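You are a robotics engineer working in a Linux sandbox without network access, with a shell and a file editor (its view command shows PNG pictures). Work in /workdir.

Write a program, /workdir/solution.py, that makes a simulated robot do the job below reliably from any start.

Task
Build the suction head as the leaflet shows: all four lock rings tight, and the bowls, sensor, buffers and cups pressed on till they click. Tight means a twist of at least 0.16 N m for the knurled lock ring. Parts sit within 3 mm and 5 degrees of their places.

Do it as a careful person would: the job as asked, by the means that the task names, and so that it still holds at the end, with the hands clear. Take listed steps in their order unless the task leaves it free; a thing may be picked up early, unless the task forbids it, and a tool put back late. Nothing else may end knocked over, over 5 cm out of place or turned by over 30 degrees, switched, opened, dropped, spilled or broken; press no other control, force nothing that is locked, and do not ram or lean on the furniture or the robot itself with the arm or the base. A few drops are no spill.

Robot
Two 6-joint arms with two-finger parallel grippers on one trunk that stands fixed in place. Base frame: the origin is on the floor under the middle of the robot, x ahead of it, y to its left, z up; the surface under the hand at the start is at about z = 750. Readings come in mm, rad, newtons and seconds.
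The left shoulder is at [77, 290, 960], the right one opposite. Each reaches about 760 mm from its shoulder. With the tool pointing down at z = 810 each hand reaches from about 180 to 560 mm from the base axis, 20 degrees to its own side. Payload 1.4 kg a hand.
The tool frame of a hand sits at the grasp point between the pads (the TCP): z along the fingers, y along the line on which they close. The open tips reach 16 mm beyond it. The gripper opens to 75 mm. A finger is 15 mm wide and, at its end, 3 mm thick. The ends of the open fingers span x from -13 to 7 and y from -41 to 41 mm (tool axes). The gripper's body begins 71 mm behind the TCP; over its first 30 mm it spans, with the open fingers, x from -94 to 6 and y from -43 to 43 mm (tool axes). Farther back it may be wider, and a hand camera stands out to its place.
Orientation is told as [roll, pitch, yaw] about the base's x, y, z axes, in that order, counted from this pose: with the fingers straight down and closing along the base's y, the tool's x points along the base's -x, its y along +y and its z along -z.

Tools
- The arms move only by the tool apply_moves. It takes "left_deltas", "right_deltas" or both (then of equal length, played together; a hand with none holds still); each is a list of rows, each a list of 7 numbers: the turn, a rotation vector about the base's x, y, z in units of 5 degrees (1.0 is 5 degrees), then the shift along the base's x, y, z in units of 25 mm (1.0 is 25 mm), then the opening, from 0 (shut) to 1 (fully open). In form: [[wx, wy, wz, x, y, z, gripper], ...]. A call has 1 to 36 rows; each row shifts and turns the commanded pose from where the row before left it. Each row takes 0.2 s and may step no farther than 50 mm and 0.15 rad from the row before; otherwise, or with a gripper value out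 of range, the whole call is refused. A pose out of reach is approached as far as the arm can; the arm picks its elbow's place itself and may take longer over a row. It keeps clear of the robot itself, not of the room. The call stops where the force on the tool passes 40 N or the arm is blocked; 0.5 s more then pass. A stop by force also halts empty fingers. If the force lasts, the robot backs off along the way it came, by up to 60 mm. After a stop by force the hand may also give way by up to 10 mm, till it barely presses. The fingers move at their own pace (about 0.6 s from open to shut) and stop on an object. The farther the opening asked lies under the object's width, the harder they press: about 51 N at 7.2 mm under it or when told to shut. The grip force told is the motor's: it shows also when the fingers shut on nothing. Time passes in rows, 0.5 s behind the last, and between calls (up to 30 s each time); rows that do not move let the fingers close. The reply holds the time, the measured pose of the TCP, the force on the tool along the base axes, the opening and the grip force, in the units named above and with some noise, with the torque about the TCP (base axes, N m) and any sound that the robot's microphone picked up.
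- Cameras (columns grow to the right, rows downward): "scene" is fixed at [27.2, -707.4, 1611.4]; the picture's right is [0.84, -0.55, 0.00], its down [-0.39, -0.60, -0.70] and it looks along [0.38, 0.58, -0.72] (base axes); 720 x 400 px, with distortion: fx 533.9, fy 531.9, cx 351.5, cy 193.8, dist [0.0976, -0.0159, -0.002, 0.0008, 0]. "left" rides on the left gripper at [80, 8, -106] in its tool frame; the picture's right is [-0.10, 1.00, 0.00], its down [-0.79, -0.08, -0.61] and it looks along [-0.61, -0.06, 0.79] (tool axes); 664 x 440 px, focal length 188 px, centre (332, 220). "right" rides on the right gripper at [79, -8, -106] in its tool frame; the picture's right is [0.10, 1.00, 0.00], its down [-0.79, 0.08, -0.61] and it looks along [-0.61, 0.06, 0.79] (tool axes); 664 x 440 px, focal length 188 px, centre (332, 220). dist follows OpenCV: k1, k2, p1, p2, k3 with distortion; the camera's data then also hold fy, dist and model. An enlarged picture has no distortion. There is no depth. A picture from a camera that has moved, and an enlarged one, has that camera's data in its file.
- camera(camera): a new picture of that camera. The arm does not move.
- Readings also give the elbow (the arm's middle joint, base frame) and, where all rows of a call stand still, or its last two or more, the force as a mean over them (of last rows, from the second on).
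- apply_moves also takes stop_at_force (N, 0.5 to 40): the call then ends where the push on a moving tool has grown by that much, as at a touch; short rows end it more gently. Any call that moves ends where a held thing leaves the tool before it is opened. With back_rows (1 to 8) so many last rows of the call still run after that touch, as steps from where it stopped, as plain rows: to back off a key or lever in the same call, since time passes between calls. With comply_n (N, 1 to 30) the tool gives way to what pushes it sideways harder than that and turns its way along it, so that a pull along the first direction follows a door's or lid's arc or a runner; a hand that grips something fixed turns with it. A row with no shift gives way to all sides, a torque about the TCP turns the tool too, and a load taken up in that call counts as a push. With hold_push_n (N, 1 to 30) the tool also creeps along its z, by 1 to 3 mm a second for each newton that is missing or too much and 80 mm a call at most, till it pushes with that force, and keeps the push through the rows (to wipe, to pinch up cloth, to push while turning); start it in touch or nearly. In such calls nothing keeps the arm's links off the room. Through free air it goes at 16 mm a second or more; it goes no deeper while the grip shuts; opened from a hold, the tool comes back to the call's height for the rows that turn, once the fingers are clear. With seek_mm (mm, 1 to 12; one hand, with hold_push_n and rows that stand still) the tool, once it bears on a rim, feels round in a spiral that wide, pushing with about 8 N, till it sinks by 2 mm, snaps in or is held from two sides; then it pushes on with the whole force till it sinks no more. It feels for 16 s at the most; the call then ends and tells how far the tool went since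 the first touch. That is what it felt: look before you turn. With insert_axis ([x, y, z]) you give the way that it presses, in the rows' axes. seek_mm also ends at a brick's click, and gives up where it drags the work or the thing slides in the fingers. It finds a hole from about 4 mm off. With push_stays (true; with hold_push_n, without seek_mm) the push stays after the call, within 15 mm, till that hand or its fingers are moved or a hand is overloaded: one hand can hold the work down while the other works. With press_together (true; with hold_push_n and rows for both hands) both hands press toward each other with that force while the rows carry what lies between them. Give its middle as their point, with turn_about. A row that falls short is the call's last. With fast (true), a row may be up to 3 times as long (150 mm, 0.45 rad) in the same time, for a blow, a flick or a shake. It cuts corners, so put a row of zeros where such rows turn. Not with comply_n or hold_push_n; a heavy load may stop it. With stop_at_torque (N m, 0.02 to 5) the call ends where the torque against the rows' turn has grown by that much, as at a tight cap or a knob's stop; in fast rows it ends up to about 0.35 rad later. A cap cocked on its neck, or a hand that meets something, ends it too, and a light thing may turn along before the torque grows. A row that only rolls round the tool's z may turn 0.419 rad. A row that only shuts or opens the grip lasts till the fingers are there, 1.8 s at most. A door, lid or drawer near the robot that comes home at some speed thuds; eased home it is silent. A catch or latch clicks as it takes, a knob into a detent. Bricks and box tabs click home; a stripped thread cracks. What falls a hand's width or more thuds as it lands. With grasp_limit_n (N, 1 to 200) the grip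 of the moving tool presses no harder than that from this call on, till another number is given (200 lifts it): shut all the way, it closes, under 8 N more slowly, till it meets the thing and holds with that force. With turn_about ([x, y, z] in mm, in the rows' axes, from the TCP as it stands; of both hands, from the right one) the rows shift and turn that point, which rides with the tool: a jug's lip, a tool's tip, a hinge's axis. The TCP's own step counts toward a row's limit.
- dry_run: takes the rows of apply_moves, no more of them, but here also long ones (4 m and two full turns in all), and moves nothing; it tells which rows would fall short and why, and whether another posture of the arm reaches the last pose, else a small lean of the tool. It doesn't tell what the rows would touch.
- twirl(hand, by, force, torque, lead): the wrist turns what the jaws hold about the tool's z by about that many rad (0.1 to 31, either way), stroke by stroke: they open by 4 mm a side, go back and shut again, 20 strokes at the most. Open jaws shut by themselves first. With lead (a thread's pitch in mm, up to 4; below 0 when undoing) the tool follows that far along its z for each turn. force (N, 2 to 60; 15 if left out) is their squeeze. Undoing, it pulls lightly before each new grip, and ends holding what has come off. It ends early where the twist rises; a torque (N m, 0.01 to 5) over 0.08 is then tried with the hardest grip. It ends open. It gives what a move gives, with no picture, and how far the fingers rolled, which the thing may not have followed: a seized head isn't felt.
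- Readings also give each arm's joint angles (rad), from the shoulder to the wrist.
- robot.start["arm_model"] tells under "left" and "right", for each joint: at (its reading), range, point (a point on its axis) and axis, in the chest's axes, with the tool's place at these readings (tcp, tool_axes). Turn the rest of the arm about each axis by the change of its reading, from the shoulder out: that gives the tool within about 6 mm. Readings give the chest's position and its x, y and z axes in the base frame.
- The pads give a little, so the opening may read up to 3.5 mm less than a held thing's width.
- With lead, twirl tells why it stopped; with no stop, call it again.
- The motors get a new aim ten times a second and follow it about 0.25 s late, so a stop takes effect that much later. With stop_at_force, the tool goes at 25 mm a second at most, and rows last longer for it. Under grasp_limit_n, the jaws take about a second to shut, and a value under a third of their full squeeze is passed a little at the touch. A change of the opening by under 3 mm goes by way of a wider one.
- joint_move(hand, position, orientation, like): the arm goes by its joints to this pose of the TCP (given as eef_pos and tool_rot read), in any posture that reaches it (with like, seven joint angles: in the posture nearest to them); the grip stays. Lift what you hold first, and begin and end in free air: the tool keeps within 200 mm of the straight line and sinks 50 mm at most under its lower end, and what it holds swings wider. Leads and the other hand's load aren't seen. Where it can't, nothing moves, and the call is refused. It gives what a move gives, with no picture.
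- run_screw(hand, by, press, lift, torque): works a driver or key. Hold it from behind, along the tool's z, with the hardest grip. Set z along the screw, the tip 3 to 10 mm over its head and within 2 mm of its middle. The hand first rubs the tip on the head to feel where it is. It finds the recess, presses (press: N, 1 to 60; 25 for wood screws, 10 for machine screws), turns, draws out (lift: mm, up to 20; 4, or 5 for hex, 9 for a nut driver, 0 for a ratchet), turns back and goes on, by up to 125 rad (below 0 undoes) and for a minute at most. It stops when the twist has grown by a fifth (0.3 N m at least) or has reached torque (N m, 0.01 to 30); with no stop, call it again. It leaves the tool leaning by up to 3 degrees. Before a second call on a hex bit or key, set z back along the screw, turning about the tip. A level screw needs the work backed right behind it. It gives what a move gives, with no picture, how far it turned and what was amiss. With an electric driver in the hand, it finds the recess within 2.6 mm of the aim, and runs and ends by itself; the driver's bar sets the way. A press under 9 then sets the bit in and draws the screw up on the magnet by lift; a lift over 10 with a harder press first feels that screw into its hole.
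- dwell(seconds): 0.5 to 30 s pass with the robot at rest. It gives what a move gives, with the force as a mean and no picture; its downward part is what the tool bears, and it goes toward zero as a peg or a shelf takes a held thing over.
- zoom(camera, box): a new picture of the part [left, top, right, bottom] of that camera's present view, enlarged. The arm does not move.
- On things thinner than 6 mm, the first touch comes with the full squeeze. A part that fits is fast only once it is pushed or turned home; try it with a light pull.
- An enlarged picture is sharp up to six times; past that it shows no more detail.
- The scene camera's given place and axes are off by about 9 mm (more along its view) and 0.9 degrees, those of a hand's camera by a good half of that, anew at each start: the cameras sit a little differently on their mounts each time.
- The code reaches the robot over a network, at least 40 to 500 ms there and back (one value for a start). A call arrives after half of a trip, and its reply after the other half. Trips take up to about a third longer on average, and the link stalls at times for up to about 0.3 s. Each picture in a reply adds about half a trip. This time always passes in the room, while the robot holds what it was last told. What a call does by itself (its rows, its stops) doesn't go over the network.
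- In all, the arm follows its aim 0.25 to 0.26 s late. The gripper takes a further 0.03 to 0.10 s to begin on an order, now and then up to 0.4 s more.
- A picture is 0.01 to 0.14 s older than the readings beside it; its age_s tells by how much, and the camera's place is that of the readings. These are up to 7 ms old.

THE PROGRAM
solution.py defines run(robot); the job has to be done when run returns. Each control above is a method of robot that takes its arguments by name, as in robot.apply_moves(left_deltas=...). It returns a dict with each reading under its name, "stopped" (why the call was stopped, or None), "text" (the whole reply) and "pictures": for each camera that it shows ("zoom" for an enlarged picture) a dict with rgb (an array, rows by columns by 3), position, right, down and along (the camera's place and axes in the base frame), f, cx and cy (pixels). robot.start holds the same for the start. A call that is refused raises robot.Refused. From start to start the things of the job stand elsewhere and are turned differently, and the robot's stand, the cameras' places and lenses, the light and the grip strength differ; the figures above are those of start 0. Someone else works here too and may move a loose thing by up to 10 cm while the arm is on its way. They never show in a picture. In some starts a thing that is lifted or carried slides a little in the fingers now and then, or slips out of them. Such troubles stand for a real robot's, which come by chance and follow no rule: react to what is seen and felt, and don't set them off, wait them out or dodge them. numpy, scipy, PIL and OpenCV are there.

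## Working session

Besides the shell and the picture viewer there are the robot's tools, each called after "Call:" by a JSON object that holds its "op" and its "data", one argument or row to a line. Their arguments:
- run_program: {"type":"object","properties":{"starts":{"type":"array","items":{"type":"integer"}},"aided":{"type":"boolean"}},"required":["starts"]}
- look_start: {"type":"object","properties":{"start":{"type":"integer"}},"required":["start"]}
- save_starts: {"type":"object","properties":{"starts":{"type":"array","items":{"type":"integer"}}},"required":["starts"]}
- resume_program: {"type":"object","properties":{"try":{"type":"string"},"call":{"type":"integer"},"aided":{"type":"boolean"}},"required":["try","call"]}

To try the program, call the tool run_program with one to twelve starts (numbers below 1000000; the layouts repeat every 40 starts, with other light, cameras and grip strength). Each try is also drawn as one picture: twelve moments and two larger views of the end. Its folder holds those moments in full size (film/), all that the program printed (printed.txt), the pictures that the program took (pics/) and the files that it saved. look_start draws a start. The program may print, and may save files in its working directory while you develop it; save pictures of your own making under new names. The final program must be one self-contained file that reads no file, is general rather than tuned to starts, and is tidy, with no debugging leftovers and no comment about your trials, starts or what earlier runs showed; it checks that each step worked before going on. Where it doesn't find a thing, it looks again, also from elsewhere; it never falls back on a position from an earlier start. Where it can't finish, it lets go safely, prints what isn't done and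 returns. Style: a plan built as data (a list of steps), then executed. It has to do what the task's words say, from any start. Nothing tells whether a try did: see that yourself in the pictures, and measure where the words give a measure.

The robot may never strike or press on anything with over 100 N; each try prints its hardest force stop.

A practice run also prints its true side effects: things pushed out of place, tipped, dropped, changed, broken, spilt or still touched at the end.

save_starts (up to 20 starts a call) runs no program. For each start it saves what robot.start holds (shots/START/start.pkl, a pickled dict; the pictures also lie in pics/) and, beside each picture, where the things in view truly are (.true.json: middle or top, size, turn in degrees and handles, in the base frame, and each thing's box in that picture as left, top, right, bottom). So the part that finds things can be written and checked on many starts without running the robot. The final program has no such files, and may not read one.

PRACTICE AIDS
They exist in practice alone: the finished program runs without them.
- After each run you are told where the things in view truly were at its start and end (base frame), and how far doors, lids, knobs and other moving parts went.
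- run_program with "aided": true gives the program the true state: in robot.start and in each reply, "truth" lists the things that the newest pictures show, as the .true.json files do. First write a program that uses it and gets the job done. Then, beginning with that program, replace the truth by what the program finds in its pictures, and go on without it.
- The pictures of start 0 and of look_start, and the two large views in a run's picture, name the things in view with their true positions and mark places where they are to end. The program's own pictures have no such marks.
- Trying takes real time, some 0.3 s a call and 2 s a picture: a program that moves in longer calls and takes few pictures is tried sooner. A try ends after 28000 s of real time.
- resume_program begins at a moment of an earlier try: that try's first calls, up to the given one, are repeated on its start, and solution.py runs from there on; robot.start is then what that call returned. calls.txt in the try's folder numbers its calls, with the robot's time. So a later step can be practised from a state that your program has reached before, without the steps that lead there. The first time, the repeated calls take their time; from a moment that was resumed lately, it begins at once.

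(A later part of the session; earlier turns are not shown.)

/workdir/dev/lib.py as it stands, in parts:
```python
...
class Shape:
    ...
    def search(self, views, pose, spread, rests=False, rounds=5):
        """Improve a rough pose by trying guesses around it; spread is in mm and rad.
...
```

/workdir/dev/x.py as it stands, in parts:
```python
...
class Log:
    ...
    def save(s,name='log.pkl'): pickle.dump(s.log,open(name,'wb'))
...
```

Call:
{"op": "run_program", "data": {
  "starts": [20,21,22,23,24,25,26,27,28,29]
}}

```text
start 20: the program ran to its end; ended at 1542 s after 1011 calls; force stops 0; side effects: none; picture: runs/029_start20/film.png
truly, at the start (base frame, mm): coil spring middle [285.0, 301.0, 763.0], turned -157.0 degrees; coil spring middle [408.0, 267.0, 775.0], turned -173.0 degrees; coil spring middle [312.0, 163.0, 775.0], turned -175.0 degrees; coil spring middle [356.0, 70.0, 775.0], turned 82.0 degrees; air filter middle [283.0, -44.0, 762.0], turned -66.0 degrees; air filter middle [440.0, 321.0, 774.0], turned 131.0 degrees; knurled lock ring middle [282.0, -153.0, 757.0], turned 136.0 degrees; suction cup middle [333.0, -250.0, 780.0], turned 75.0 degrees; knurled lock ring middle [421.0, 138.0, 769.0], turned -15.0 degrees; suction cup middle [382.0, -74.0, 780.0], turned 92.0 degrees; knurled lock ring middle [451.0, 377.0, 757.0], turned -114.0 degrees; suction cup middle [454.0, -429.0, 780.0], turned -95.0 degrees; knurled lock ring middle [451.0, 216.0, 769.0], turned 156.0 degrees; suction cup middle [583.0, -295.0, 780.0], turned 91.0 degrees; filter bowl middle [498.0, -212.0, 780.0], turned -144.0 degrees; buffer peg middle [374.0, 122.0, 790.0], turned -149.0 degrees
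truly, at the end (base frame, mm): coil spring middle [456.0, -141.0, 807.0], turned 81.0 degrees; coil spring middle [532.0, -140.0, 807.0], turned 146.0 degrees; air filter middle [525.0, -76.0, 813.0], turned 69.0 degrees; air filter middle [525.0, -14.0, 813.0], turned 100.0 degrees; knurled lock ring middle [456.0, -140.0, 828.0], turned -149.0 degrees; suction cup middle [533.0, -140.0, 855.0], turned 83.0 degrees; knurled lock ring middle [533.0, 49.0, 828.0], turned -60.0 degrees; suction cup middle [533.0, 50.0, 855.0], turned 92.0 degrees; knurled lock ring middle [457.0, 50.0, 828.0], turned 140.0 degrees; suction cup middle [457.0, 50.0, 855.0], turned -35.0 degrees; knurled lock ring middle [532.0, -141.0, 828.0], turned -175.0 degrees; suction cup middle [456.0, -140.0, 855.0], turned 114.0 degrees; filter bowl middle [525.0, -76.0, 813.0], turned -114.0 degrees; buffer peg middle [461.0, 1.0, 808.0], turned 165.0 degrees; filter bowl middle [525.0, -14.0, 813.0], turned -86.0 degrees; buffer peg middle [461.0, -91.0, 808.0], turned -112.0 degrees
done: look over the bench: 19 parts seen
done: slip on the spring at (38.0, 95.0): seen 0.2 mm from its seat
done: slip on the spring at (38.0, -95.0): seen 0.6 mm from its seat
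slip on the spring at (-38.0, 95.0): the spring is gone from its place
done: slip on the spring at (-38.0, 95.0): seen 0.1 mm from its seat
done: slip on the spring at (-38.0, -95.0): seen 0.0 mm from its seat
done: slip on the ring at (38.0, 95.0): seen 0.4 mm from its seat
done: tighten the ring at (38.0, 95.0): bears a twist of 0.48 N m
done: slip on the ring at (38.0, -95.0): seen 0.4 mm from its seat
done: tighten the ring at (38.0, -95.0): bears a twist of 0.37 N m
done: slip on the ring at (-38.0, 95.0): seen 0.2 mm from its seat
done: tighten the ring at (-38.0, 95.0): bears a twist of 0.34 N m
done: slip on the ring at (-38.0, -95.0): seen 0.1 mm from its seat
done: tighten the ring at (-38.0, -95.0): bears a twist of 0.44 N m
done: slip on the filter at (30.0, 31.0): seen 0.3 mm from its seat
done: slip on the filter at (30.0, -31.0): seen 0.1 mm from its seat
done: press on the bowl at (30.0, 31.0): clicked, seen 0.3 mm from its seat
done: press on the bowl at (30.0, -31.0): clicked, seen 0.4 mm from its seat
done: press on the sensor at (-34.0, 0.0): clicked, seen 0.6 mm from its seat
done: press on the buffer at (-34.0, 46.0): clicked, seen 0.3 mm from its seat
done: press on the buffer at (-34.0, -46.0): clicked, seen 0.5 mm from its seat
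done: press on the cup at (38.0, 95.0): clicked, seen 0.6 mm from its seat
done: press on the cup at (38.0, -95.0): clicked, seen 0.2 mm from its seat
press on the cup at (-38.0, 95.0): the cup is not seen at one place
done: press on the cup at (-38.0, 95.0): clicked, seen 0.5 mm from its seat
done: press on the cup at (-38.0, -95.0): clicked, seen 0.6 mm from its seat

start 21: the program ran to its end; ended at 1424 s after 945 calls; force stops 0; side effects: none; picture: runs/029_start21/film.png
truly, at the start (base frame, mm): coil spring middle [276.0, 209.0, 775.0], turned 51.0 degrees; coil spring middle [355.0, 112.0, 775.0], turned -33.0 degrees; coil spring middle [229.0, 272.0, 757.0], turned -91.0 degrees; coil spring middle [351.0, 413.0, 763.0], turned 120.0 degrees; air filter middle [227.0, 236.0, 762.0], turned -138.0 degrees; air filter middle [257.0, 108.0, 774.0], turned 6.0 degrees; knurled lock ring middle [415.0, 399.0, 769.0], turned -13.0 degrees; suction cup middle [351.0, -20.0, 780.0], turned -179.0 degrees; knurled lock ring middle [341.0, 188.0, 769.0], turned 172.0 degrees; suction cup middle [297.0, -144.0, 780.0], turned 18.0 degrees; knurled lock ring middle [379.0, 286.0, 769.0], turned 12.0 degrees; suction cup middle [337.0, -301.0, 780.0], turned 43.0 degrees; knurled lock ring middle [322.0, 328.0, 769.0], turned -109.0 degrees; suction cup middle [529.0, -297.0, 780.0], turned 57.0 degrees; filter bowl middle [427.0, -190.0, 780.0], turned -20.0 degrees; buffer peg middle [326.0, -212.0, 790.0], turned -77.0 degrees
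truly, at the end (base frame, mm): coil spring middle [483.0, -90.0, 807.0], turned 15.0 degrees; coil spring middle [484.0, 100.0, 807.0], turned 13.0 degrees; coil spring middle [408.0, 100.0, 807.0], turned 173.0 degrees; coil spring middle [407.0, -89.0, 807.0], turned -25.0 degrees; air filter middle [476.0, 36.0, 813.0], turned 79.0 degrees; air filter middle [475.0, -25.0, 813.0], turned -42.0 degrees; knurled lock ring middle [407.0, -90.0, 828.0], turned -73.0 degrees; suction cup middle [484.0, 100.0, 855.0], turned 151.0 degrees; knurled lock ring middle [484.0, 100.0, 828.0], turned 172.0 degrees; suction cup middle [483.0, -90.0, 855.0], turned 33.0 degrees; knurled lock ring middle [483.0, -90.0, 828.0], turned -32.0 degrees; suction cup middle [408.0, 100.0, 855.0], turned 88.0 degrees; knurled lock ring middle [408.0, 100.0, 828.0], turned -139.0 degrees; suction cup middle [407.0, -90.0, 855.0], turned 87.0 degrees; filter bowl middle [476.0, 36.0, 813.0], turned 2.0 degrees; buffer peg middle [412.0, 51.0, 808.0], turned -17.0 degrees
done: look over the bench: 19 parts seen
done: slip on the spring at (38.0, 95.0): seen 0.8 mm from its seat
done: slip on the spring at (38.0, -95.0): seen 0.6 mm from its seat
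done: slip on the spring at (-38.0, 95.0): seen 1.1 mm from its seat
done: slip on the spring at (-38.0, -95.0): seen 0.1 mm from its seat
done: slip on the ring at (38.0, 95.0): seen 0.3 mm from its seat
done: tighten the ring at (38.0, 95.0): bears a twist of 0.37 N m
done: slip on the ring at (38.0, -95.0): seen 0.8 mm from its seat
done: tighten the ring at (38.0, -95.0): bears a twist of 0.39 N m
done: slip on the ring at (-38.0, 95.0): seen 0.2 mm from its seat
done: tighten the ring at (-38.0, 95.0): bears a twist of 0.56 N m
done: slip on the ring at (-38.0, -95.0): seen 0.0 mm from its seat
done: tighten the ring at (-38.0, -95.0): bears a twist of 0.31 N m
slip on the filter at (30.0, 31.0): the filter is not between the fingers
done: slip on the filter at (30.0, 31.0): seen 0.7 mm from its seat
slip on the filter at (30.0, -31.0): the filter is gone from its place
done: slip on the filter at (30.0, -31.0): seen 0.4 mm from its seat
done: press on the bowl at (30.0, 31.0): clicked, seen 0.7 mm from its seat
done: press on the bowl at (30.0, -31.0): clicked, seen 0.4 mm from its seat
done: press on the sensor at (-34.0, 0.0): clicked, seen 0.3 mm from its seat
done: press on the buffer at (-34.0, 46.0): clicked, seen 0.1 mm from its seat
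done: press on the buffer at (-34.0, -46.0): clicked, seen 0.0 mm from its seat
done: press on the cup at (38.0, 95.0): clicked, seen 0.3 mm from its seat
done: press on the cup at (38.0, -95.0): clicked, seen 0.6 mm from its seat
done: press on the cup at (-38.0, 95.0): clicked, seen 1.0 mm from its seat
done: press on the cup at (-38.0, -95.0): clicked, seen 0.7 mm from its seat

start 22: the program ran to its end; ended at 1588 s after 942 calls; force stops 0; side effects: none; picture: runs/029_start22/film.png
truly, at the start (base frame, mm): coil spring middle [383.0, 270.0, 763.0], turned 74.0 degrees; coil spring middle [474.0, 15.0, 775.0], turned -143.0 degrees; coil spring middle [344.0, 210.0, 775.0], turned -27.0 degrees; coil spring middle [378.0, 214.0, 775.0], turned -5.0 degrees; air filter middle [284.0, 67.0, 762.0], turned -120.0 degrees; air filter middle [301.0, -82.0, 774.0], turned -140.0 degrees; knurled lock ring middle [498.0, 67.0, 769.0], turned 159.0 degrees; suction cup middle [310.0, -348.0, 780.0], turned 67.0 degrees; knurled lock ring middle [390.0, 1.0, 769.0], turned 173.0 degrees; suction cup middle [384.0, -433.0, 780.0], turned -94.0 degrees; knurled lock ring middle [332.0, -21.0, 769.0], turned 116.0 degrees; suction cup middle [310.0, -486.0, 780.0], turned 116.0 degrees; knurled lock ring middle [510.0, 241.0, 769.0], turned -65.0 degrees; suction cup middle [572.0, -509.0, 780.0], turned -137.0 degrees; filter bowl middle [470.0, -370.0, 780.0], turned 97.0 degrees; buffer peg middle [289.0, 212.0, 778.0], turned -81.0 degrees
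truly, at the end (base frame, mm): coil spring middle [457.0, -240.0, 807.0], turned 106.0 degrees; coil spring middle [533.0, -50.0, 807.0], turned -173.0 degrees; coil spring middle [533.0, -240.0, 807.0], turned -53.0 degrees; coil spring middle [458.0, -50.0, 807.0], turned -27.0 degrees; air filter middle [524.0, -176.0, 813.0], turned -120.0 degrees; air filter middle [525.0, -114.0, 813.0], turned -146.0 degrees; knurled lock ring middle [457.0, -50.0, 828.0], turned -179.0 degrees; suction cup middle [533.0, -240.0, 855.0], turned 89.0 degrees; knurled lock ring middle [533.0, -50.0, 828.0], turned 159.0 degrees; suction cup middle [533.0, -50.0, 855.0], turned -35.0 degrees; knurled lock ring middle [533.0, -240.0, 828.0], turned 79.0 degrees; suction cup middle [457.0, -50.0, 855.0], turned -169.0 degrees; knurled lock ring middle [457.0, -240.0, 828.0], turned -43.0 degrees; suction cup middle [457.0, -240.0, 855.0], turned -100.0 degrees; filter bowl middle [525.0, -176.0, 813.0], turned 126.0 degrees; buffer peg middle [461.0, -191.0, 808.0], turned -133.0 degrees
done: look over the bench: 19 parts seen
done: slip on the spring at (38.0, 95.0): seen 2.4 mm from its seat
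done: slip on the spring at (38.0, -95.0): seen 0.5 mm from its seat
done: slip on the spring at (-38.0, 95.0): seen 1.2 mm from its seat
done: slip on the spring at (-38.0, -95.0): seen 0.3 mm from its seat
done: slip on the ring at (38.0, 95.0): seen 0.3 mm from its seat
done: tighten the ring at (38.0, 95.0): bears a twist of 0.31 N m
done: slip on the ring at (38.0, -95.0): seen 0.3 mm from its seat
done: tighten the ring at (38.0, -95.0): bears a twist of 0.50 N m
done: slip on the ring at (-38.0, 95.0): seen 0.3 mm from its seat
done: tighten the ring at (-38.0, 95.0): bears a twist of 0.42 N m
done: slip on the ring at (-38.0, -95.0): seen 0.1 mm from its seat
done: tighten the ring at (-38.0, -95.0): bears a twist of 0.37 N m
done: slip on the filter at (30.0, 31.0): seen 0.2 mm from its seat
done: slip on the filter at (30.0, -31.0): seen 0.9 mm from its seat
done: press on the bowl at (30.0, 31.0): clicked, seen 0.2 mm from its seat
done: press on the bowl at (30.0, -31.0): clicked, seen 0.1 mm from its seat
done: press on the sensor at (-34.0, 0.0): clicked, seen 0.1 mm from its seat
done: press on the buffer at (-34.0, 46.0): clicked, seen 0.0 mm from its seat
done: press on the buffer at (-34.0, -46.0): clicked, seen 0.2 mm from its seat
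done: press on the cup at (38.0, 95.0): clicked, seen 0.6 mm from its seat
done: press on the cup at (38.0, -95.0): clicked, seen 0.5 mm from its seat
done: press on the cup at (-38.0, 95.0): clicked, seen 0.0 mm from its seat
done: press on the cup at (-38.0, -95.0): clicked, seen 0.4 mm from its seat

start 23: the program ran to its end; ended at 1782 s after 1056 calls; force stops 0; side effects: none; picture: runs/029_start23/film.png
truly, at the start (base frame, mm): coil spring middle [420.0, 174.0, 775.0], turned 104.0 degrees; coil spring middle [329.0, 76.0, 775.0], turned -113.0 degrees; coil spring middle [222.0, 5.0, 763.0], turned 90.0 degrees; coil spring middle [228.0, 247.0, 763.0], turned -166.0 degrees; air filter middle [250.0, -108.0, 774.0], turned 140.0 degrees; air filter middle [409.0, 386.0, 762.0], turned -127.0 degrees; knurled lock ring middle [386.0, 272.0, 769.0], turned 30.0 degrees; suction cup middle [262.0, -318.0, 780.0], turned -33.0 degrees; knurled lock ring middle [302.0, 326.0, 769.0], turned -47.0 degrees; suction cup middle [254.0, -254.0, 780.0], turned -166.0 degrees; knurled lock ring middle [237.0, 198.0, 762.0], turned 115.0 degrees; suction cup middle [548.0, -442.0, 768.0], turned -167.0 degrees; knurled lock ring middle [235.0, 300.0, 762.0], turned 59.0 degrees; suction cup middle [461.0, -458.0, 768.0], turned 124.0 degrees; filter bowl middle [348.0, -195.0, 780.0], turned -1.0 degrees; buffer peg middle [353.0, -57.0, 790.0], turned -78.0 degrees
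truly, at the end (base frame, mm): coil spring middle [484.0, 50.0, 807.0], turned 82.0 degrees; coil spring middle [482.0, -140.0, 807.0], turned -151.0 degrees; coil spring middle [407.0, 50.0, 807.0], turned 130.0 degrees; coil spring middle [406.0, -140.0, 807.0], turned 124.0 degrees; air filter middle [475.0, -14.0, 813.0], turned 88.0 degrees; air filter middle [474.0, -77.0, 813.0], turned 169.0 degrees; knurled lock ring middle [483.0, 50.0, 828.0], turned 0.0 degrees; suction cup middle [483.0, 50.0, 855.0], turned 79.0 degrees; knurled lock ring middle [482.0, -140.0, 828.0], turned -152.0 degrees; suction cup middle [482.0, -140.0, 855.0], turned 156.0 degrees; knurled lock ring middle [407.0, 50.0, 828.0], turned -158.0 degrees; suction cup middle [407.0, 50.0, 855.0], turned -106.0 degrees; knurled lock ring middle [406.0, -140.0, 828.0], turned 172.0 degrees; suction cup middle [407.0, -140.0, 855.0], turned 161.0 degrees; filter bowl middle [475.0, -14.0, 813.0], turned 22.0 degrees; buffer peg middle [411.0, 1.0, 808.0], turned -78.0 degrees
done: look over the bench: 19 parts seen
done: slip on the spring at (38.0, 95.0): seen 0.3 mm from its seat
done: slip on the spring at (38.0, -95.0): seen 1.2 mm from its seat
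done: slip on the spring at (-38.0, 95.0): seen 1.4 mm from its seat
done: slip on the spring at (-38.0, -95.0): seen 0.5 mm from its seat
done: slip on the ring at (38.0, 95.0): seen 0.3 mm from its seat
done: tighten the ring at (38.0, 95.0): bears a twist of 0.44 N m
done: slip on the ring at (38.0, -95.0): seen 0.0 mm from its seat
done: tighten the ring at (38.0, -95.0): bears a twist of 0.44 N m
slip on the ring at (-38.0, 95.0): the arm was stopped in row 8 (left hand): the held thing left the tool; the commanded pose is now the measured one
done: slip on the ring at (-38.0, 95.0): seen 0.8 mm from its seat
done: tighten the ring at (-38.0, 95.0): bears a twist of 0.46 N m
done: slip on the ring at (-38.0, -95.0): seen 0.0 mm from its seat
done: tighten the ring at (-38.0, -95.0): bears a twist of 0.42 N m
done: slip on the filter at (30.0, 31.0): seen 0.6 mm from its seat
done: slip on the filter at (30.0, -31.0): seen 0.3 mm from its seat
done: press on the bowl at (30.0, 31.0): clicked, seen 0.3 mm from its seat
done: press on the bowl at (30.0, -31.0): clicked, seen 0.7 mm from its seat
done: press on the sensor at (-34.0, 0.0): clicked, seen 0.3 mm from its seat
done: press on the buffer at (-34.0, 46.0): clicked, seen 0.0 mm from its seat
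done: press on the buffer at (-34.0, -46.0): clicked, seen 0.4 mm from its seat
done: press on the cup at (38.0, 95.0): clicked, seen 0.5 mm from its seat
done: press on the cup at (38.0, -95.0): clicked, seen 0.5 mm from its seat
done: press on the cup at (-38.0, 95.0): clicked, seen 0.6 mm from its seat
done: press on the cup at (-38.0, -95.0): clicked, seen 0.5 mm from its seat

start 24: the program ran to its end; ended at 1411 s after 980 calls; force stops 0; side effects: none; picture: runs/029_start24/film.png
truly, at the start (base frame, mm): coil spring middle [361.0, 264.0, 763.0], turned -110.0 degrees; coil spring middle [249.0, 101.0, 775.0], turned -92.0 degrees; coil spring middle [413.0, 179.0, 775.0], turned 141.0 degrees; coil spring middle [335.0, 153.0, 775.0], turned 84.0 degrees; air filter middle [228.0, -36.0, 762.0], turned -62.0 degrees; air filter middle [229.0, -133.0, 762.0], turned -149.0 degrees; knurled lock ring middle [311.0, 56.0, 769.0], turned -134.0 degrees; suction cup middle [257.0, -265.0, 780.0], turned -159.0 degrees; knurled lock ring middle [227.0, 37.0, 757.0], turned -13.0 degrees; suction cup middle [299.0, -392.0, 780.0], turned 115.0 degrees; knurled lock ring middle [296.0, -22.0, 769.0], turned 35.0 degrees; suction cup middle [304.0, -503.0, 780.0], turned -21.0 degrees; knurled lock ring middle [430.0, 122.0, 769.0], turned -35.0 degrees; suction cup middle [511.0, -439.0, 780.0], turned 179.0 degrees; filter bowl middle [348.0, -128.0, 780.0], turned 106.0 degrees; buffer peg middle [328.0, -264.0, 790.0], turned -76.0 degrees
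truly, at the end (base frame, mm): coil spring middle [407.0, -240.0, 807.0], turned -93.0 degrees; coil spring middle [407.0, -50.0, 807.0], turned -63.0 degrees; coil spring middle [482.0, -240.0, 807.0], turned 87.0 degrees; coil spring middle [483.0, -50.0, 807.0], turned 54.0 degrees; air filter middle [475.0, -114.0, 813.0], turned -131.0 degrees; air filter middle [475.0, -176.0, 813.0], turned -40.0 degrees; knurled lock ring middle [407.0, -50.0, 828.0], turned 143.0 degrees; suction cup middle [407.0, -240.0, 855.0], turned 179.0 degrees; knurled lock ring middle [407.0, -240.0, 828.0], turned 69.0 degrees; suction cup middle [483.0, -240.0, 855.0], turned 138.0 degrees; knurled lock ring middle [483.0, -240.0, 828.0], turned -3.0 degrees; suction cup middle [407.0, -50.0, 855.0], turned 61.0 degrees; knurled lock ring middle [483.0, -50.0, 828.0], turned -42.0 degrees; suction cup middle [483.0, -50.0, 855.0], turned -136.0 degrees; filter bowl middle [475.0, -114.0, 813.0], turned 128.0 degrees; buffer peg middle [411.0, -191.0, 808.0], turned -76.0 degrees
done: look over the bench: 19 parts seen
done: slip on the spring at (38.0, 95.0): seen 0.8 mm from its seat
done: slip on the spring at (38.0, -95.0): seen 0.6 mm from its seat
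done: slip on the spring at (-38.0, 95.0): seen 0.2 mm from its seat
done: slip on the spring at (-38.0, -95.0): seen 0.5 mm from its seat
done: slip on the ring at (38.0, 95.0): seen 0.2 mm from its seat
done: tighten the ring at (38.0, 95.0): bears a twist of 0.33 N m
done: slip on the ring at (38.0, -95.0): seen 0.3 mm from its seat
done: tighten the ring at (38.0, -95.0): bears a twist of 0.31 N m
done: slip on the ring at (-38.0, 95.0): seen 0.1 mm from its seat
done: tighten the ring at (-38.0, 95.0): bears a twist of 0.37 N m
done: slip on the ring at (-38.0, -95.0): seen 0.8 mm from its seat
done: tighten the ring at (-38.0, -95.0): bears a twist of 0.32 N m
done: slip on the filter at (30.0, 31.0): seen 0.9 mm from its seat
done: slip on the filter at (30.0, -31.0): seen 0.9 mm from its seat
done: press on the bowl at (30.0, 31.0): clicked, seen 0.2 mm from its seat
press on the bowl at (30.0, -31.0): the bowl does not go into its place
done: press on the bowl at (30.0, -31.0): clicked, seen 0.2 mm from its seat
done: press on the sensor at (-34.0, 0.0): clicked, seen 0.1 mm from its seat
done: press on the buffer at (-34.0, 46.0): clicked, seen 0.1 mm from its seat
done: press on the buffer at (-34.0, -46.0): clicked, seen 0.8 mm from its seat
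done: press on the cup at (38.0, 95.0): clicked, seen 0.4 mm from its seat
done: press on the cup at (38.0, -95.0): clicked, seen 0.1 mm from its seat
done: press on the cup at (-38.0, 95.0): clicked, seen 0.4 mm from its seat
done: press on the cup at (-38.0, -95.0): clicked, seen 0.4 mm from its seat

start 25: the program ran to its end; ended at 1705 s after 1052 calls; force stops 0; side effects: none; picture: runs/029_start25/film.png
truly, at the start (base frame, mm): coil spring middle [323.0, -32.0, 775.0], turned -32.0 degrees; coil spring middle [180.0, -51.0, 757.0], turned -90.0 degrees; coil spring middle [407.0, 240.0, 763.0], turned 81.0 degrees; coil spring middle [256.0, 171.0, 775.0], turned 126.0 degrees; air filter middle [276.0, -128.0, 774.0], turned -73.0 degrees; air filter middle [239.0, -110.0, 774.0], turned -112.0 degrees; knurled lock ring middle [203.0, 162.0, 769.0], turned 75.0 degrees; suction cup middle [281.0, -365.0, 780.0], turned -9.0 degrees; knurled lock ring middle [383.0, 28.0, 769.0], turned -48.0 degrees; suction cup middle [360.0, -391.0, 780.0], turned 1.0 degrees; knurled lock ring middle [367.0, 141.0, 769.0], turned 21.0 degrees; suction cup middle [314.0, -617.0, 765.0], turned 116.0 degrees; knurled lock ring middle [303.0, 204.0, 769.0], turned -91.0 degrees; suction cup middle [453.0, -460.0, 780.0], turned 28.0 degrees; filter bowl middle [458.0, -393.0, 780.0], turned -180.0 degrees; buffer peg middle [284.0, -194.0, 790.0], turned 44.0 degrees
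truly, at the end (base frame, mm): coil spring middle [433.0, -100.0, 807.0], turned -53.0 degrees; coil spring middle [356.0, -290.0, 807.0], turned 38.0 degrees; coil spring middle [357.0, -99.0, 807.0], turned 44.0 degrees; coil spring middle [433.0, -290.0, 807.0], turned 51.0 degrees; air filter middle [424.0, -164.0, 813.0], turned -56.0 degrees; air filter middle [424.0, -226.0, 813.0], turned 151.0 degrees; knurled lock ring middle [357.0, -290.0, 828.0], turned 90.0 degrees; suction cup middle [433.0, -290.0, 855.0], turned 6.0 degrees; knurled lock ring middle [433.0, -100.0, 828.0], turned -100.0 degrees; suction cup middle [433.0, -100.0, 855.0], turned 39.0 degrees; knurled lock ring middle [433.0, -290.0, 828.0], turned -23.0 degrees; suction cup middle [357.0, -290.0, 855.0], turned -119.0 degrees; knurled lock ring middle [357.0, -100.0, 828.0], turned -98.0 degrees; suction cup middle [357.0, -100.0, 855.0], turned 88.0 degrees; filter bowl middle [425.0, -164.0, 813.0], turned -150.0 degrees; buffer peg middle [361.0, -149.0, 808.0], turned 43.0 degrees
done: look over the bench: 19 parts seen
done: slip on the spring at (38.0, 95.0): seen 0.2 mm from its seat
done: slip on the spring at (38.0, -95.0): seen 0.7 mm from its seat
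done: slip on the spring at (-38.0, 95.0): seen 1.0 mm from its seat
slip on the spring at (-38.0, -95.0): no way to grip the spring
slip on the spring at (-38.0, -95.0): no way to grip the spring
slip on the spring at (-38.0, -95.0): no way to grip the spring
done: slip on the spring at (-38.0, -95.0): seen 0.7 mm from its seat
done: slip on the ring at (38.0, 95.0): seen 0.4 mm from its seat
done: tighten the ring at (38.0, 95.0): bears a twist of 0.40 N m
done: slip on the ring at (38.0, -95.0): seen 0.2 mm from its seat
done: tighten the ring at (38.0, -95.0): bears a twist of 0.47 N m
done: slip on the ring at (-38.0, 95.0): seen 0.1 mm from its seat
done: tighten the ring at (-38.0, 95.0): bears a twist of 0.34 N m
done: slip on the ring at (-38.0, -95.0): seen 0.1 mm from its seat
done: tighten the ring at (-38.0, -95.0): bears a twist of 0.40 N m
done: slip on the filter at (30.0, 31.0): seen 0.1 mm from its seat
done: slip on the filter at (30.0, -31.0): seen 0.6 mm from its seat
done: press on the bowl at (30.0, 31.0): clicked, seen 0.3 mm from its seat
done: press on the bowl at (30.0, -31.0): clicked, seen 0.2 mm from its seat
done: press on the sensor at (-34.0, 0.0): clicked, seen 0.1 mm from its seat
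done: press on the buffer at (-34.0, 46.0): clicked, seen 0.3 mm from its seat
done: press on the buffer at (-34.0, -46.0): clicked, seen 0.8 mm from its seat
done: press on the cup at (38.0, 95.0): clicked, seen 0.7 mm from its seat
done: press on the cup at (38.0, -95.0): clicked, seen 0.2 mm from its seat
done: press on the cup at (-38.0, 95.0): clicked, seen 0.6 mm from its seat
done: press on the cup at (-38.0, -95.0): clicked, seen 0.3 mm from its seat

start 26: the program ran to its end; ended at 1598 s after 1100 calls; force stops 0; side effects: none; picture: runs/029_start26/film.png
truly, at the start (base frame, mm): coil spring middle [505.0, -28.0, 775.0], turned -22.0 degrees; coil spring middle [370.0, -83.0, 775.0], turned -42.0 degrees; coil spring middle [348.0, -144.0, 775.0], turned 107.0 degrees; coil spring middle [432.0, -15.0, 775.0], turned -49.0 degrees; air filter middle [330.0, -247.0, 762.0], turned -159.0 degrees; air filter middle [327.0, -39.0, 759.0], turned -92.0 degrees; knurled lock ring middle [357.0, 4.0, 769.0], turned -179.0 degrees; suction cup middle [470.0, -395.0, 780.0], turned -90.0 degrees; knurled lock ring middle [332.0, 161.0, 757.0], turned -180.0 degrees; suction cup middle [373.0, -472.0, 780.0], turned -81.0 degrees; knurled lock ring middle [457.0, 236.0, 757.0], turned -163.0 degrees; suction cup middle [498.0, -454.0, 780.0], turned 169.0 degrees; knurled lock ring middle [541.0, 221.0, 757.0], turned 128.0 degrees; suction cup middle [616.0, -404.0, 780.0], turned 85.0 degrees; filter bowl middle [412.0, -309.0, 780.0], turned -110.0 degrees; buffer peg middle [507.0, 45.0, 790.0], turned -161.0 degrees
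truly, at the end (base frame, mm): coil spring middle [584.0, -100.0, 807.0], turned -31.0 degrees; coil spring middle [583.0, -290.0, 807.0], turned -71.0 degrees; coil spring middle [507.0, -290.0, 807.0], turned 77.0 degrees; coil spring middle [507.0, -100.0, 807.0], turned -56.0 degrees; air filter middle [576.0, -164.0, 813.0], turned -143.0 degrees; air filter middle [575.0, -226.0, 813.0], turned 87.0 degrees; knurled lock ring middle [584.0, -100.0, 828.0], turned 158.0 degrees; suction cup middle [584.0, -290.0, 855.0], turned -75.0 degrees; knurled lock ring middle [583.0, -290.0, 828.0], turned 120.0 degrees; suction cup middle [508.0, -290.0, 855.0], turned -51.0 degrees; knurled lock ring middle [508.0, -100.0, 828.0], turned -163.0 degrees; suction cup middle [508.0, -100.0, 855.0], turned -153.0 degrees; knurled lock ring middle [507.0, -290.0, 828.0], turned -97.0 degrees; suction cup middle [584.0, -100.0, 855.0], turned 122.0 degrees; filter bowl middle [576.0, -164.0, 813.0], turned -95.0 degrees; buffer peg middle [511.0, -241.0, 808.0], turned 176.0 degrees
done: look over the bench: 19 parts seen
done: slip on the spring at (38.0, 95.0): seen 0.8 mm from its seat
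done: slip on the spring at (38.0, -95.0): seen 0.2 mm from its seat
done: slip on the spring at (-38.0, 95.0): seen 0.1 mm from its seat
done: slip on the spring at (-38.0, -95.0): seen 0.6 mm from its seat
done: slip on the ring at (38.0, 95.0): seen 0.2 mm from its seat
done: tighten the ring at (38.0, 95.0): bears a twist of 0.53 N m
done: slip on the ring at (38.0, -95.0): seen 0.9 mm from its seat
done: tighten the ring at (38.0, -95.0): bears a twist of 0.31 N m
done: slip on the ring at (-38.0, 95.0): seen 0.2 mm from its seat
done: tighten the ring at (-38.0, 95.0): bears a twist of 0.36 N m
done: slip on the ring at (-38.0, -95.0): seen 0.3 mm from its seat
done: tighten the ring at (-38.0, -95.0): bears a twist of 0.35 N m
done: slip on the filter at (30.0, 31.0): seen 0.1 mm from its seat
slip on the filter at (30.0, -31.0): the filter is gone from its place
slip on the filter at (30.0, -31.0): the filter is not between the fingers
done: slip on the filter at (30.0, -31.0): seen 0.0 mm from its seat
done: press on the bowl at (30.0, 31.0): clicked, seen 0.3 mm from its seat
done: press on the bowl at (30.0, -31.0): clicked, seen 0.9 mm from its seat
done: press on the sensor at (-34.0, 0.0): clicked, seen 0.7 mm from its seat
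done: press on the buffer at (-34.0, 46.0): clicked, seen 0.4 mm from its seat
done: press on the buffer at (-34.0, -46.0): clicked, seen 0.2 mm from its seat
done: press on the cup at (38.0, 95.0): clicked, seen 0.7 mm from its seat
done: press on the cup at (38.0, -95.0): clicked, seen 0.3 mm from its seat
done: press on the cup at (-38.0, 95.0): clicked, seen 0.6 mm from its seat
done: press on the cup at (-38.0, -95.0): clicked, seen 0.6 mm from its seat

start 27: the program ran to its end; ended at 1573 s after 925 calls; force stops 0; side effects: none; picture: runs/029_start27/film.png
truly, at the start (base frame, mm): coil spring middle [331.0, 2.0, 775.0], turned 146.0 degrees; coil spring middle [230.0, 77.0, 757.0], turned 91.0 degrees; coil spring middle [314.0, 325.0, 763.0], turned 53.0 degrees; coil spring middle [318.0, 33.0, 775.0], turned -5.0 degrees; air filter middle [334.0, 238.0, 774.0], turned 134.0 degrees; air filter middle [269.0, 287.0, 774.0], turned -156.0 degrees; knurled lock ring middle [417.0, 314.0, 762.0], turned -30.0 degrees; suction cup middle [265.0, -377.0, 780.0], turned 21.0 degrees; knurled lock ring middle [348.0, -98.0, 769.0], turned 4.0 degrees; suction cup middle [439.0, -396.0, 780.0], turned 172.0 degrees; knurled lock ring middle [275.0, 5.0, 769.0], turned -107.0 degrees; suction cup middle [530.0, -481.0, 780.0], turned 24.0 degrees; knurled lock ring middle [321.0, 81.0, 769.0], turned 66.0 degrees; suction cup middle [528.0, -342.0, 780.0], turned -99.0 degrees; filter bowl middle [348.0, -187.0, 780.0], turned 4.0 degrees; buffer peg middle [332.0, -141.0, 790.0], turned -62.0 degrees
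truly, at the end (base frame, mm): coil spring middle [483.0, -190.0, 807.0], turned 116.0 degrees; coil spring middle [407.0, -190.0, 807.0], turned -136.0 degrees; coil spring middle [408.0, 0.0, 807.0], turned -73.0 degrees; coil spring middle [483.0, -1.0, 807.0], turned -56.0 degrees; air filter middle [476.0, -64.0, 813.0], turned 103.0 degrees; air filter middle [474.0, -126.0, 813.0], turned 152.0 degrees; knurled lock ring middle [407.0, -190.0, 828.0], turned 173.0 degrees; suction cup middle [483.0, -190.0, 855.0], turned 50.0 degrees; knurled lock ring middle [407.0, 0.0, 828.0], turned 72.0 degrees; suction cup middle [483.0, 0.0, 855.0], turned -136.0 degrees; knurled lock ring middle [483.0, -190.0, 828.0], turned -167.0 degrees; suction cup middle [407.0, -190.0, 855.0], turned 53.0 degrees; knurled lock ring middle [483.0, 0.0, 828.0], turned 73.0 degrees; suction cup middle [407.0, 0.0, 855.0], turned -62.0 degrees; filter bowl middle [475.0, -126.0, 813.0], turned -4.0 degrees; buffer peg middle [411.0, -49.0, 808.0], turned -77.0 degrees
done: look over the bench: 19 parts seen
done: slip on the spring at (38.0, 95.0): seen 0.0 mm from its seat
done: slip on the spring at (38.0, -95.0): seen 0.4 mm from its seat
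done: slip on the spring at (-38.0, 95.0): seen 0.7 mm from its seat
done: slip on the spring at (-38.0, -95.0): seen 0.9 mm from its seat
done: slip on the ring at (38.0, 95.0): seen 0.2 mm from its seat
done: tighten the ring at (38.0, 95.0): bears a twist of 0.41 N m
done: slip on the ring at (38.0, -95.0): seen 0.2 mm from its seat
done: tighten the ring at (38.0, -95.0): bears a twist of 0.34 N m
done: slip on the ring at (-38.0, 95.0): seen 0.1 mm from its seat
done: tighten the ring at (-38.0, 95.0): bears a twist of 0.45 N m
done: slip on the ring at (-38.0, -95.0): seen 0.2 mm from its seat
done: tighten the ring at (-38.0, -95.0): bears a twist of 0.44 N m
done: slip on the filter at (30.0, 31.0): seen 0.3 mm from its seat
done: slip on the filter at (30.0, -31.0): seen 0.3 mm from its seat
done: press on the bowl at (30.0, 31.0): clicked, seen 0.1 mm from its seat
done: press on the bowl at (30.0, -31.0): clicked, seen 0.4 mm from its seat
done: press on the sensor at (-34.0, 0.0): clicked, seen 0.1 mm from its seat
done: press on the buffer at (-34.0, 46.0): clicked, seen 0.1 mm from its seat
done: press on the buffer at (-34.0, -46.0): clicked, seen 0.3 mm from its seat
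done: press on the cup at (38.0, 95.0): clicked, seen 0.1 mm from its seat
done: press on the cup at (38.0, -95.0): clicked, seen 0.1 mm from its seat
done: press on the cup at (-38.0, 95.0): clicked, seen 0.5 mm from its seat
done: press on the cup at (-38.0, -95.0): clicked, seen 0.6 mm from its seat

start 28: the program ran to its end; ended at 2371 s after 1312 calls; force stops 0; side effects: none; picture: runs/029_start28/film.png
truly, at the start (base frame, mm): coil spring middle [279.0, 142.0, 757.0], turned -89.0 degrees; coil spring middle [351.0, 209.0, 775.0], turned -96.0 degrees; coil spring middle [372.0, 387.0, 763.0], turned 147.0 degrees; coil spring middle [310.0, 190.0, 775.0], turned 121.0 degrees; air filter middle [336.0, 102.0, 774.0], turned 77.0 degrees; air filter middle [375.0, 18.0, 774.0], turned -77.0 degrees; knurled lock ring middle [312.0, -141.0, 769.0], turned 158.0 degrees; suction cup middle [303.0, -238.0, 780.0], turned 3.0 degrees; knurled lock ring middle [369.0, 161.0, 769.0], turned -60.0 degrees; suction cup middle [299.0, -301.0, 780.0], turned -15.0 degrees; knurled lock ring middle [364.0, 312.0, 769.0], turned 10.0 degrees; suction cup middle [382.0, -349.0, 780.0], turned 162.0 degrees; knurled lock ring middle [462.0, 241.0, 769.0], turned 8.0 degrees; suction cup middle [577.0, -362.0, 780.0], turned 111.0 degrees; filter bowl middle [524.0, -286.0, 780.0], turned 48.0 degrees; buffer peg middle [304.0, -186.0, 790.0], turned 85.0 degrees
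truly, at the end (base frame, mm): coil spring middle [457.0, -140.0, 807.0], turned 150.0 degrees; coil spring middle [533.0, 49.0, 807.0], turned -132.0 degrees; coil spring middle [457.0, 51.0, 807.0], turned 101.0 degrees; coil spring middle [532.0, -140.0, 807.0], turned 73.0 degrees; air filter middle [525.0, -14.0, 813.0], turned 49.0 degrees; air filter middle [524.0, -76.0, 813.0], turned -58.0 degrees; knurled lock ring middle [457.0, -140.0, 828.0], turned 121.0 degrees; suction cup middle [457.0, 50.0, 855.0], turned 11.0 degrees; knurled lock ring middle [533.0, -140.0, 828.0], turned -59.0 degrees; suction cup middle [456.0, -139.0, 855.0], turned 10.0 degrees; knurled lock ring middle [457.0, 50.0, 828.0], turned -20.0 degrees; knurled lock ring middle [533.0, 50.0, 828.0], turned -8.0 degrees; suction cup middle [532.0, -140.0, 855.0], turned 141.0 degrees; filter bowl middle [525.0, -76.0, 813.0], turned 70.0 degrees; buffer peg middle [461.0, -91.0, 808.0], turned 71.0 degrees; sheet sensor middle [461.0, -45.0, 810.0], turned 68.0 degrees
done: look over the bench: 18 parts seen
done: slip on the spring at (38.0, 95.0): seen 0.7 mm from its seat
done: slip on the spring at (38.0, -95.0): seen 0.5 mm from its seat
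done: slip on the spring at (-38.0, 95.0): seen 0.9 mm from its seat
done: slip on the spring at (-38.0, -95.0): seen 0.1 mm from its seat
done: slip on the ring at (38.0, 95.0): seen 0.2 mm from its seat
done: tighten the ring at (38.0, 95.0): bears a twist of 0.43 N m
done: slip on the ring at (38.0, -95.0): seen 0.1 mm from its seat
done: tighten the ring at (38.0, -95.0): bears a twist of 0.40 N m
done: slip on the ring at (-38.0, 95.0): seen 0.3 mm from its seat
done: tighten the ring at (-38.0, 95.0): bears a twist of 0.35 N m
done: slip on the ring at (-38.0, -95.0): seen 0.2 mm from its seat
done: tighten the ring at (-38.0, -95.0): bears a twist of 0.33 N m
done: slip on the filter at (30.0, 31.0): seen 0.1 mm from its seat
done: slip on the filter at (30.0, -31.0): seen 0.4 mm from its seat
done: press on the bowl at (30.0, 31.0): clicked, seen 0.2 mm from its seat
done: press on the bowl at (30.0, -31.0): clicked, seen 0.2 mm from its seat
done: press on the sensor at (-34.0, 0.0): clicked, seen 0.3 mm from its seat
done: press on the buffer at (-34.0, 46.0): clicked, seen 0.2 mm from its seat
done: press on the buffer at (-34.0, -46.0): clicked, seen 0.0 mm from its seat
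press on the cup at (38.0, 95.0): the cup is gone from its place
press on the cup at (38.0, 95.0): the cup is not between the fingers
press on the cup at (38.0, 95.0): the fingers do not get around the cup
press on the cup at (38.0, 95.0): the fingers do not get around the cup
press on the cup at (38.0, 95.0): the fingers do not get around the cup
done: press on the cup at (38.0, 95.0): clicked, seen 0.8 mm from its seat
done: press on the cup at (38.0, -95.0): clicked, seen 0.9 mm from its seat
press on the cup at (-38.0, 95.0): the fingers do not get around the cup
done: press on the cup at (-38.0, 95.0): clicked, seen 1.1 mm from its seat
done: press on the cup at (-38.0, -95.0): clicked, seen 1.1 mm from its seat

start 29: the program ran to its end; ended at 1586 s after 891 calls; force stops 0; side effects: none; picture: runs/029_start29/film.png
truly, at the start (base frame, mm): coil spring middle [310.0, 30.0, 775.0], turned -98.0 degrees; coil spring middle [371.0, 36.0, 775.0], turned 0.0 degrees; coil spring middle [322.0, -88.0, 775.0], turned 128.0 degrees; coil spring middle [314.0, 277.0, 757.0], turned 180.0 degrees; air filter middle [297.0, 215.0, 774.0], turned 102.0 degrees; air filter middle [258.0, 117.0, 774.0], turned -157.0 degrees; knurled lock ring middle [367.0, 293.0, 757.0], turned -112.0 degrees; suction cup middle [305.0, -232.0, 781.0], turned -130.0 degrees; knurled lock ring middle [410.0, 8.0, 769.0], turned 67.0 degrees; suction cup middle [446.0, -433.0, 780.0], turned -117.0 degrees; knurled lock ring middle [421.0, 314.0, 757.0], turned 27.0 degrees; suction cup middle [307.0, -573.0, 765.0], turned -20.0 degrees; knurled lock ring middle [429.0, 244.0, 769.0], turned -13.0 degrees; suction cup middle [485.0, -328.0, 780.0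], turned 156.0 degrees; filter bowl middle [421.0, -299.0, 780.0], turned 2.0 degrees; buffer peg middle [282.0, -41.0, 790.0], turned -145.0 degrees
truly, at the end (base frame, mm): coil spring middle [483.0, -240.0, 807.0], turned -136.0 degrees; coil spring middle [483.0, -51.0, 807.0], turned -16.0 degrees; coil spring middle [407.0, -50.0, 807.0], turned 157.0 degrees; coil spring middle [406.0, -240.0, 807.0], turned 53.0 degrees; air filter middle [475.0, -114.0, 813.0], turned 63.0 degrees; air filter middle [475.0, -176.0, 813.0], turned 160.0 degrees; knurled lock ring middle [407.0, -50.0, 828.0], turned -164.0 degrees; suction cup middle [407.0, -50.0, 855.0], turned -114.0 degrees; knurled lock ring middle [483.0, -50.0, 828.0], turned 113.0 degrees; suction cup middle [483.0, -240.0, 855.0], turned -95.0 degrees; knurled lock ring middle [407.0, -240.0, 828.0], turned -25.0 degrees; suction cup middle [407.0, -240.0, 855.0], turned 5.0 degrees; knurled lock ring middle [483.0, -240.0, 828.0], turned -80.0 degrees; suction cup middle [484.0, -50.0, 855.0], turned -175.0 degrees; filter bowl middle [475.0, -176.0, 813.0], turned 92.0 degrees; buffer peg middle [411.0, -99.0, 808.0], turned -175.0 degrees
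done: look over the bench: 19 parts seen
done: slip on the spring at (38.0, 95.0): seen 0.5 mm from its seat
done: slip on the spring at (38.0, -95.0): seen 0.1 mm from its seat
done: slip on the spring at (-38.0, 95.0): seen 1.2 mm from its seat
done: slip on the spring at (-38.0, -95.0): seen 0.0 mm from its seat
done: slip on the ring at (38.0, 95.0): seen 0.1 mm from its seat
done: tighten the ring at (38.0, 95.0): bears a twist of 0.49 N m
done: slip on the ring at (38.0, -95.0): seen 0.2 mm from its seat
done: tighten the ring at (38.0, -95.0): bears a twist of 0.47 N m
done: slip on the ring at (-38.0, 95.0): seen 0.2 mm from its seat
done: tighten the ring at (-38.0, 95.0): bears a twist of 0.36 N m
done: slip on the ring at (-38.0, -95.0): seen 0.1 mm from its seat
done: tighten the ring at (-38.0, -95.0): bears a twist of 0.44 N m
done: slip on the filter at (30.0, 31.0): seen 1.5 mm from its seat
done: slip on the filter at (30.0, -31.0): seen 0.7 mm from its seat
done: press on the bowl at (30.0, 31.0): clicked, seen 0.3 mm from its seat
done: press on the bowl at (30.0, -31.0): clicked, seen 0.8 mm from its seat
done: press on the sensor at (-34.0, 0.0): clicked, seen 0.6 mm from its seat
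done: press on the buffer at (-34.0, 46.0): clicked, seen 0.6 mm from its seat
done: press on the buffer at (-34.0, -46.0): clicked, seen 0.6 mm from its seat
done: press on the cup at (38.0, 95.0): clicked, seen 0.0 mm from its seat
done: press on the cup at (38.0, -95.0): clicked, seen 0.1 mm from its seat
done: press on the cup at (-38.0, 95.0): clicked, seen 0.3 mm from its seat
done: press on the cup at (-38.0, -95.0): clicked, seen 0.3 mm from its seat
```

View /workdir/runs/029_start28/film.png

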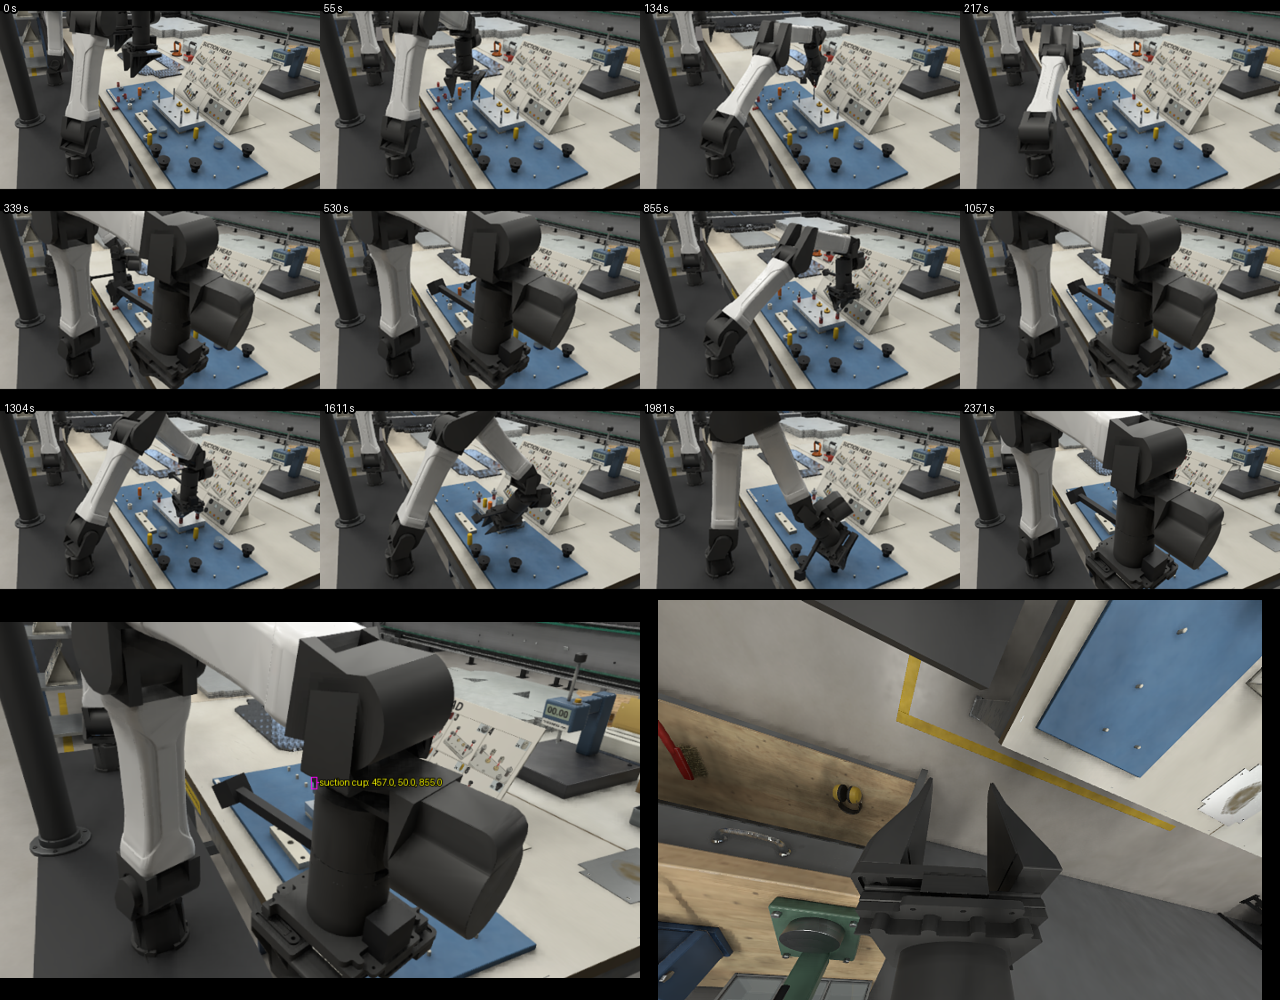

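```bash
cd /workdir/runs/029_start28 && ls && ls film && ls pics | tail -30 && tail -30 calls.txt | cut -c1-220
```

```text
calls.txt
film
film.png
pics
printed.txt
solution.py
00_0s.png
01_55s.png
02_134s.png
03_217s.png
04_339s.png
05_530s.png
06_855s.png
07_1057s.png
08_1304s.png
09_1611s.png
10_1981s.png
11_2371s.png
972_zoom.json
972_zoom.png
974_right.json
974_right.png
975_zoom.json
975_zoom.png
982_right.json
982_right.png
983_zoom.json
983_zoom.png
985_right.json
985_right.png
986_zoom.json
986_zoom.png
988_right.json
988_right.png
989_zoom.json
989_zoom.png
991_right.json
991_right.png
992_zoom.json
992_zoom.png
994_right.json
994_right.png
995_zoom.json
995_zoom.png
997_right.json
997_right.png
998_zoom.json
998_zoom.png
1283 2322.1 s apply_moves
1284 2322.5 s zoom
1285 2324.6 s apply_moves
1286 2327.5 s apply_moves
1287 2327.9 s zoom
1288 2331.1 s apply_moves
1289 2331.5 s camera
1290 2332.2 s zoom
1291 2334.4 s apply_moves
1292 2336.3 s apply_moves
1293 2338.2 s apply_moves
1294 2340.1 s apply_moves
1295 2340.6 s zoom
1296 2342.8 s apply_moves
1297 2344.7 s apply_moves
1298 2346.6 s apply_moves
1299 2347.0 s zoom
1300 2348.8 s apply_moves
1301 2350.2 s apply_moves
1302 2353.5 s apply_moves
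1303 2354.8 s apply_moves
1304 2356.2 s apply_moves
1305 2357.8 s apply_moves
1306 2359.5 s apply_moves
1307 2360.8 s apply_moves
1308 2361.2 s zoom
1309 2362.6 s apply_moves
1310 2363.9 s apply_moves
1311 2366.1 s apply_moves
1312 2370.8 s apply_moves
```

```bash
cd /workdir/runs/029_start28 && ls pics/*.png | sed 's#pics/##' | sort -n | tail -24 | tr '\n' ' '; python - <<'E'
from PIL import Image, ImageDraw
import glob,os,re
fs=sorted(glob.glob('pics/*.png'),key=lambda f:int(re.search(r'(\d+)_',os.path.basename(f)).group(1)))[-9:]
W=Image.new('RGB',(1500,1050))
for i,f in enumerate(fs):
    im=Image.open(f).convert('RGB'); im.thumbnail((500,350)); ImageDraw.Draw(im).text((4,4),os.path.basename(f),fill=(255,255,0)); W.paste(im,((i%3)*500,(i//3)*350))
W.save('/workdir/tmp/end28.png')
E
```

```text
1282_zoom.png 1284_right.png 1285_zoom.png 1290_zoom.png 1296_zoom.png 1302_zoom.png 1305_zoom.png 1307_right.png 1308_zoom.png 1313_zoom.png 1318_zoom.png 1323_zoom.png 1332_zoom.png 1334_right.png 1335_zoom.png 1341_zoom.png 1347_zoom.png 1352_zoom.png 1355_zoom.png 1357_right.png 1358_zoom.png 1363_zoom.png 1367_zoom.png 1376_zoom.png 
```

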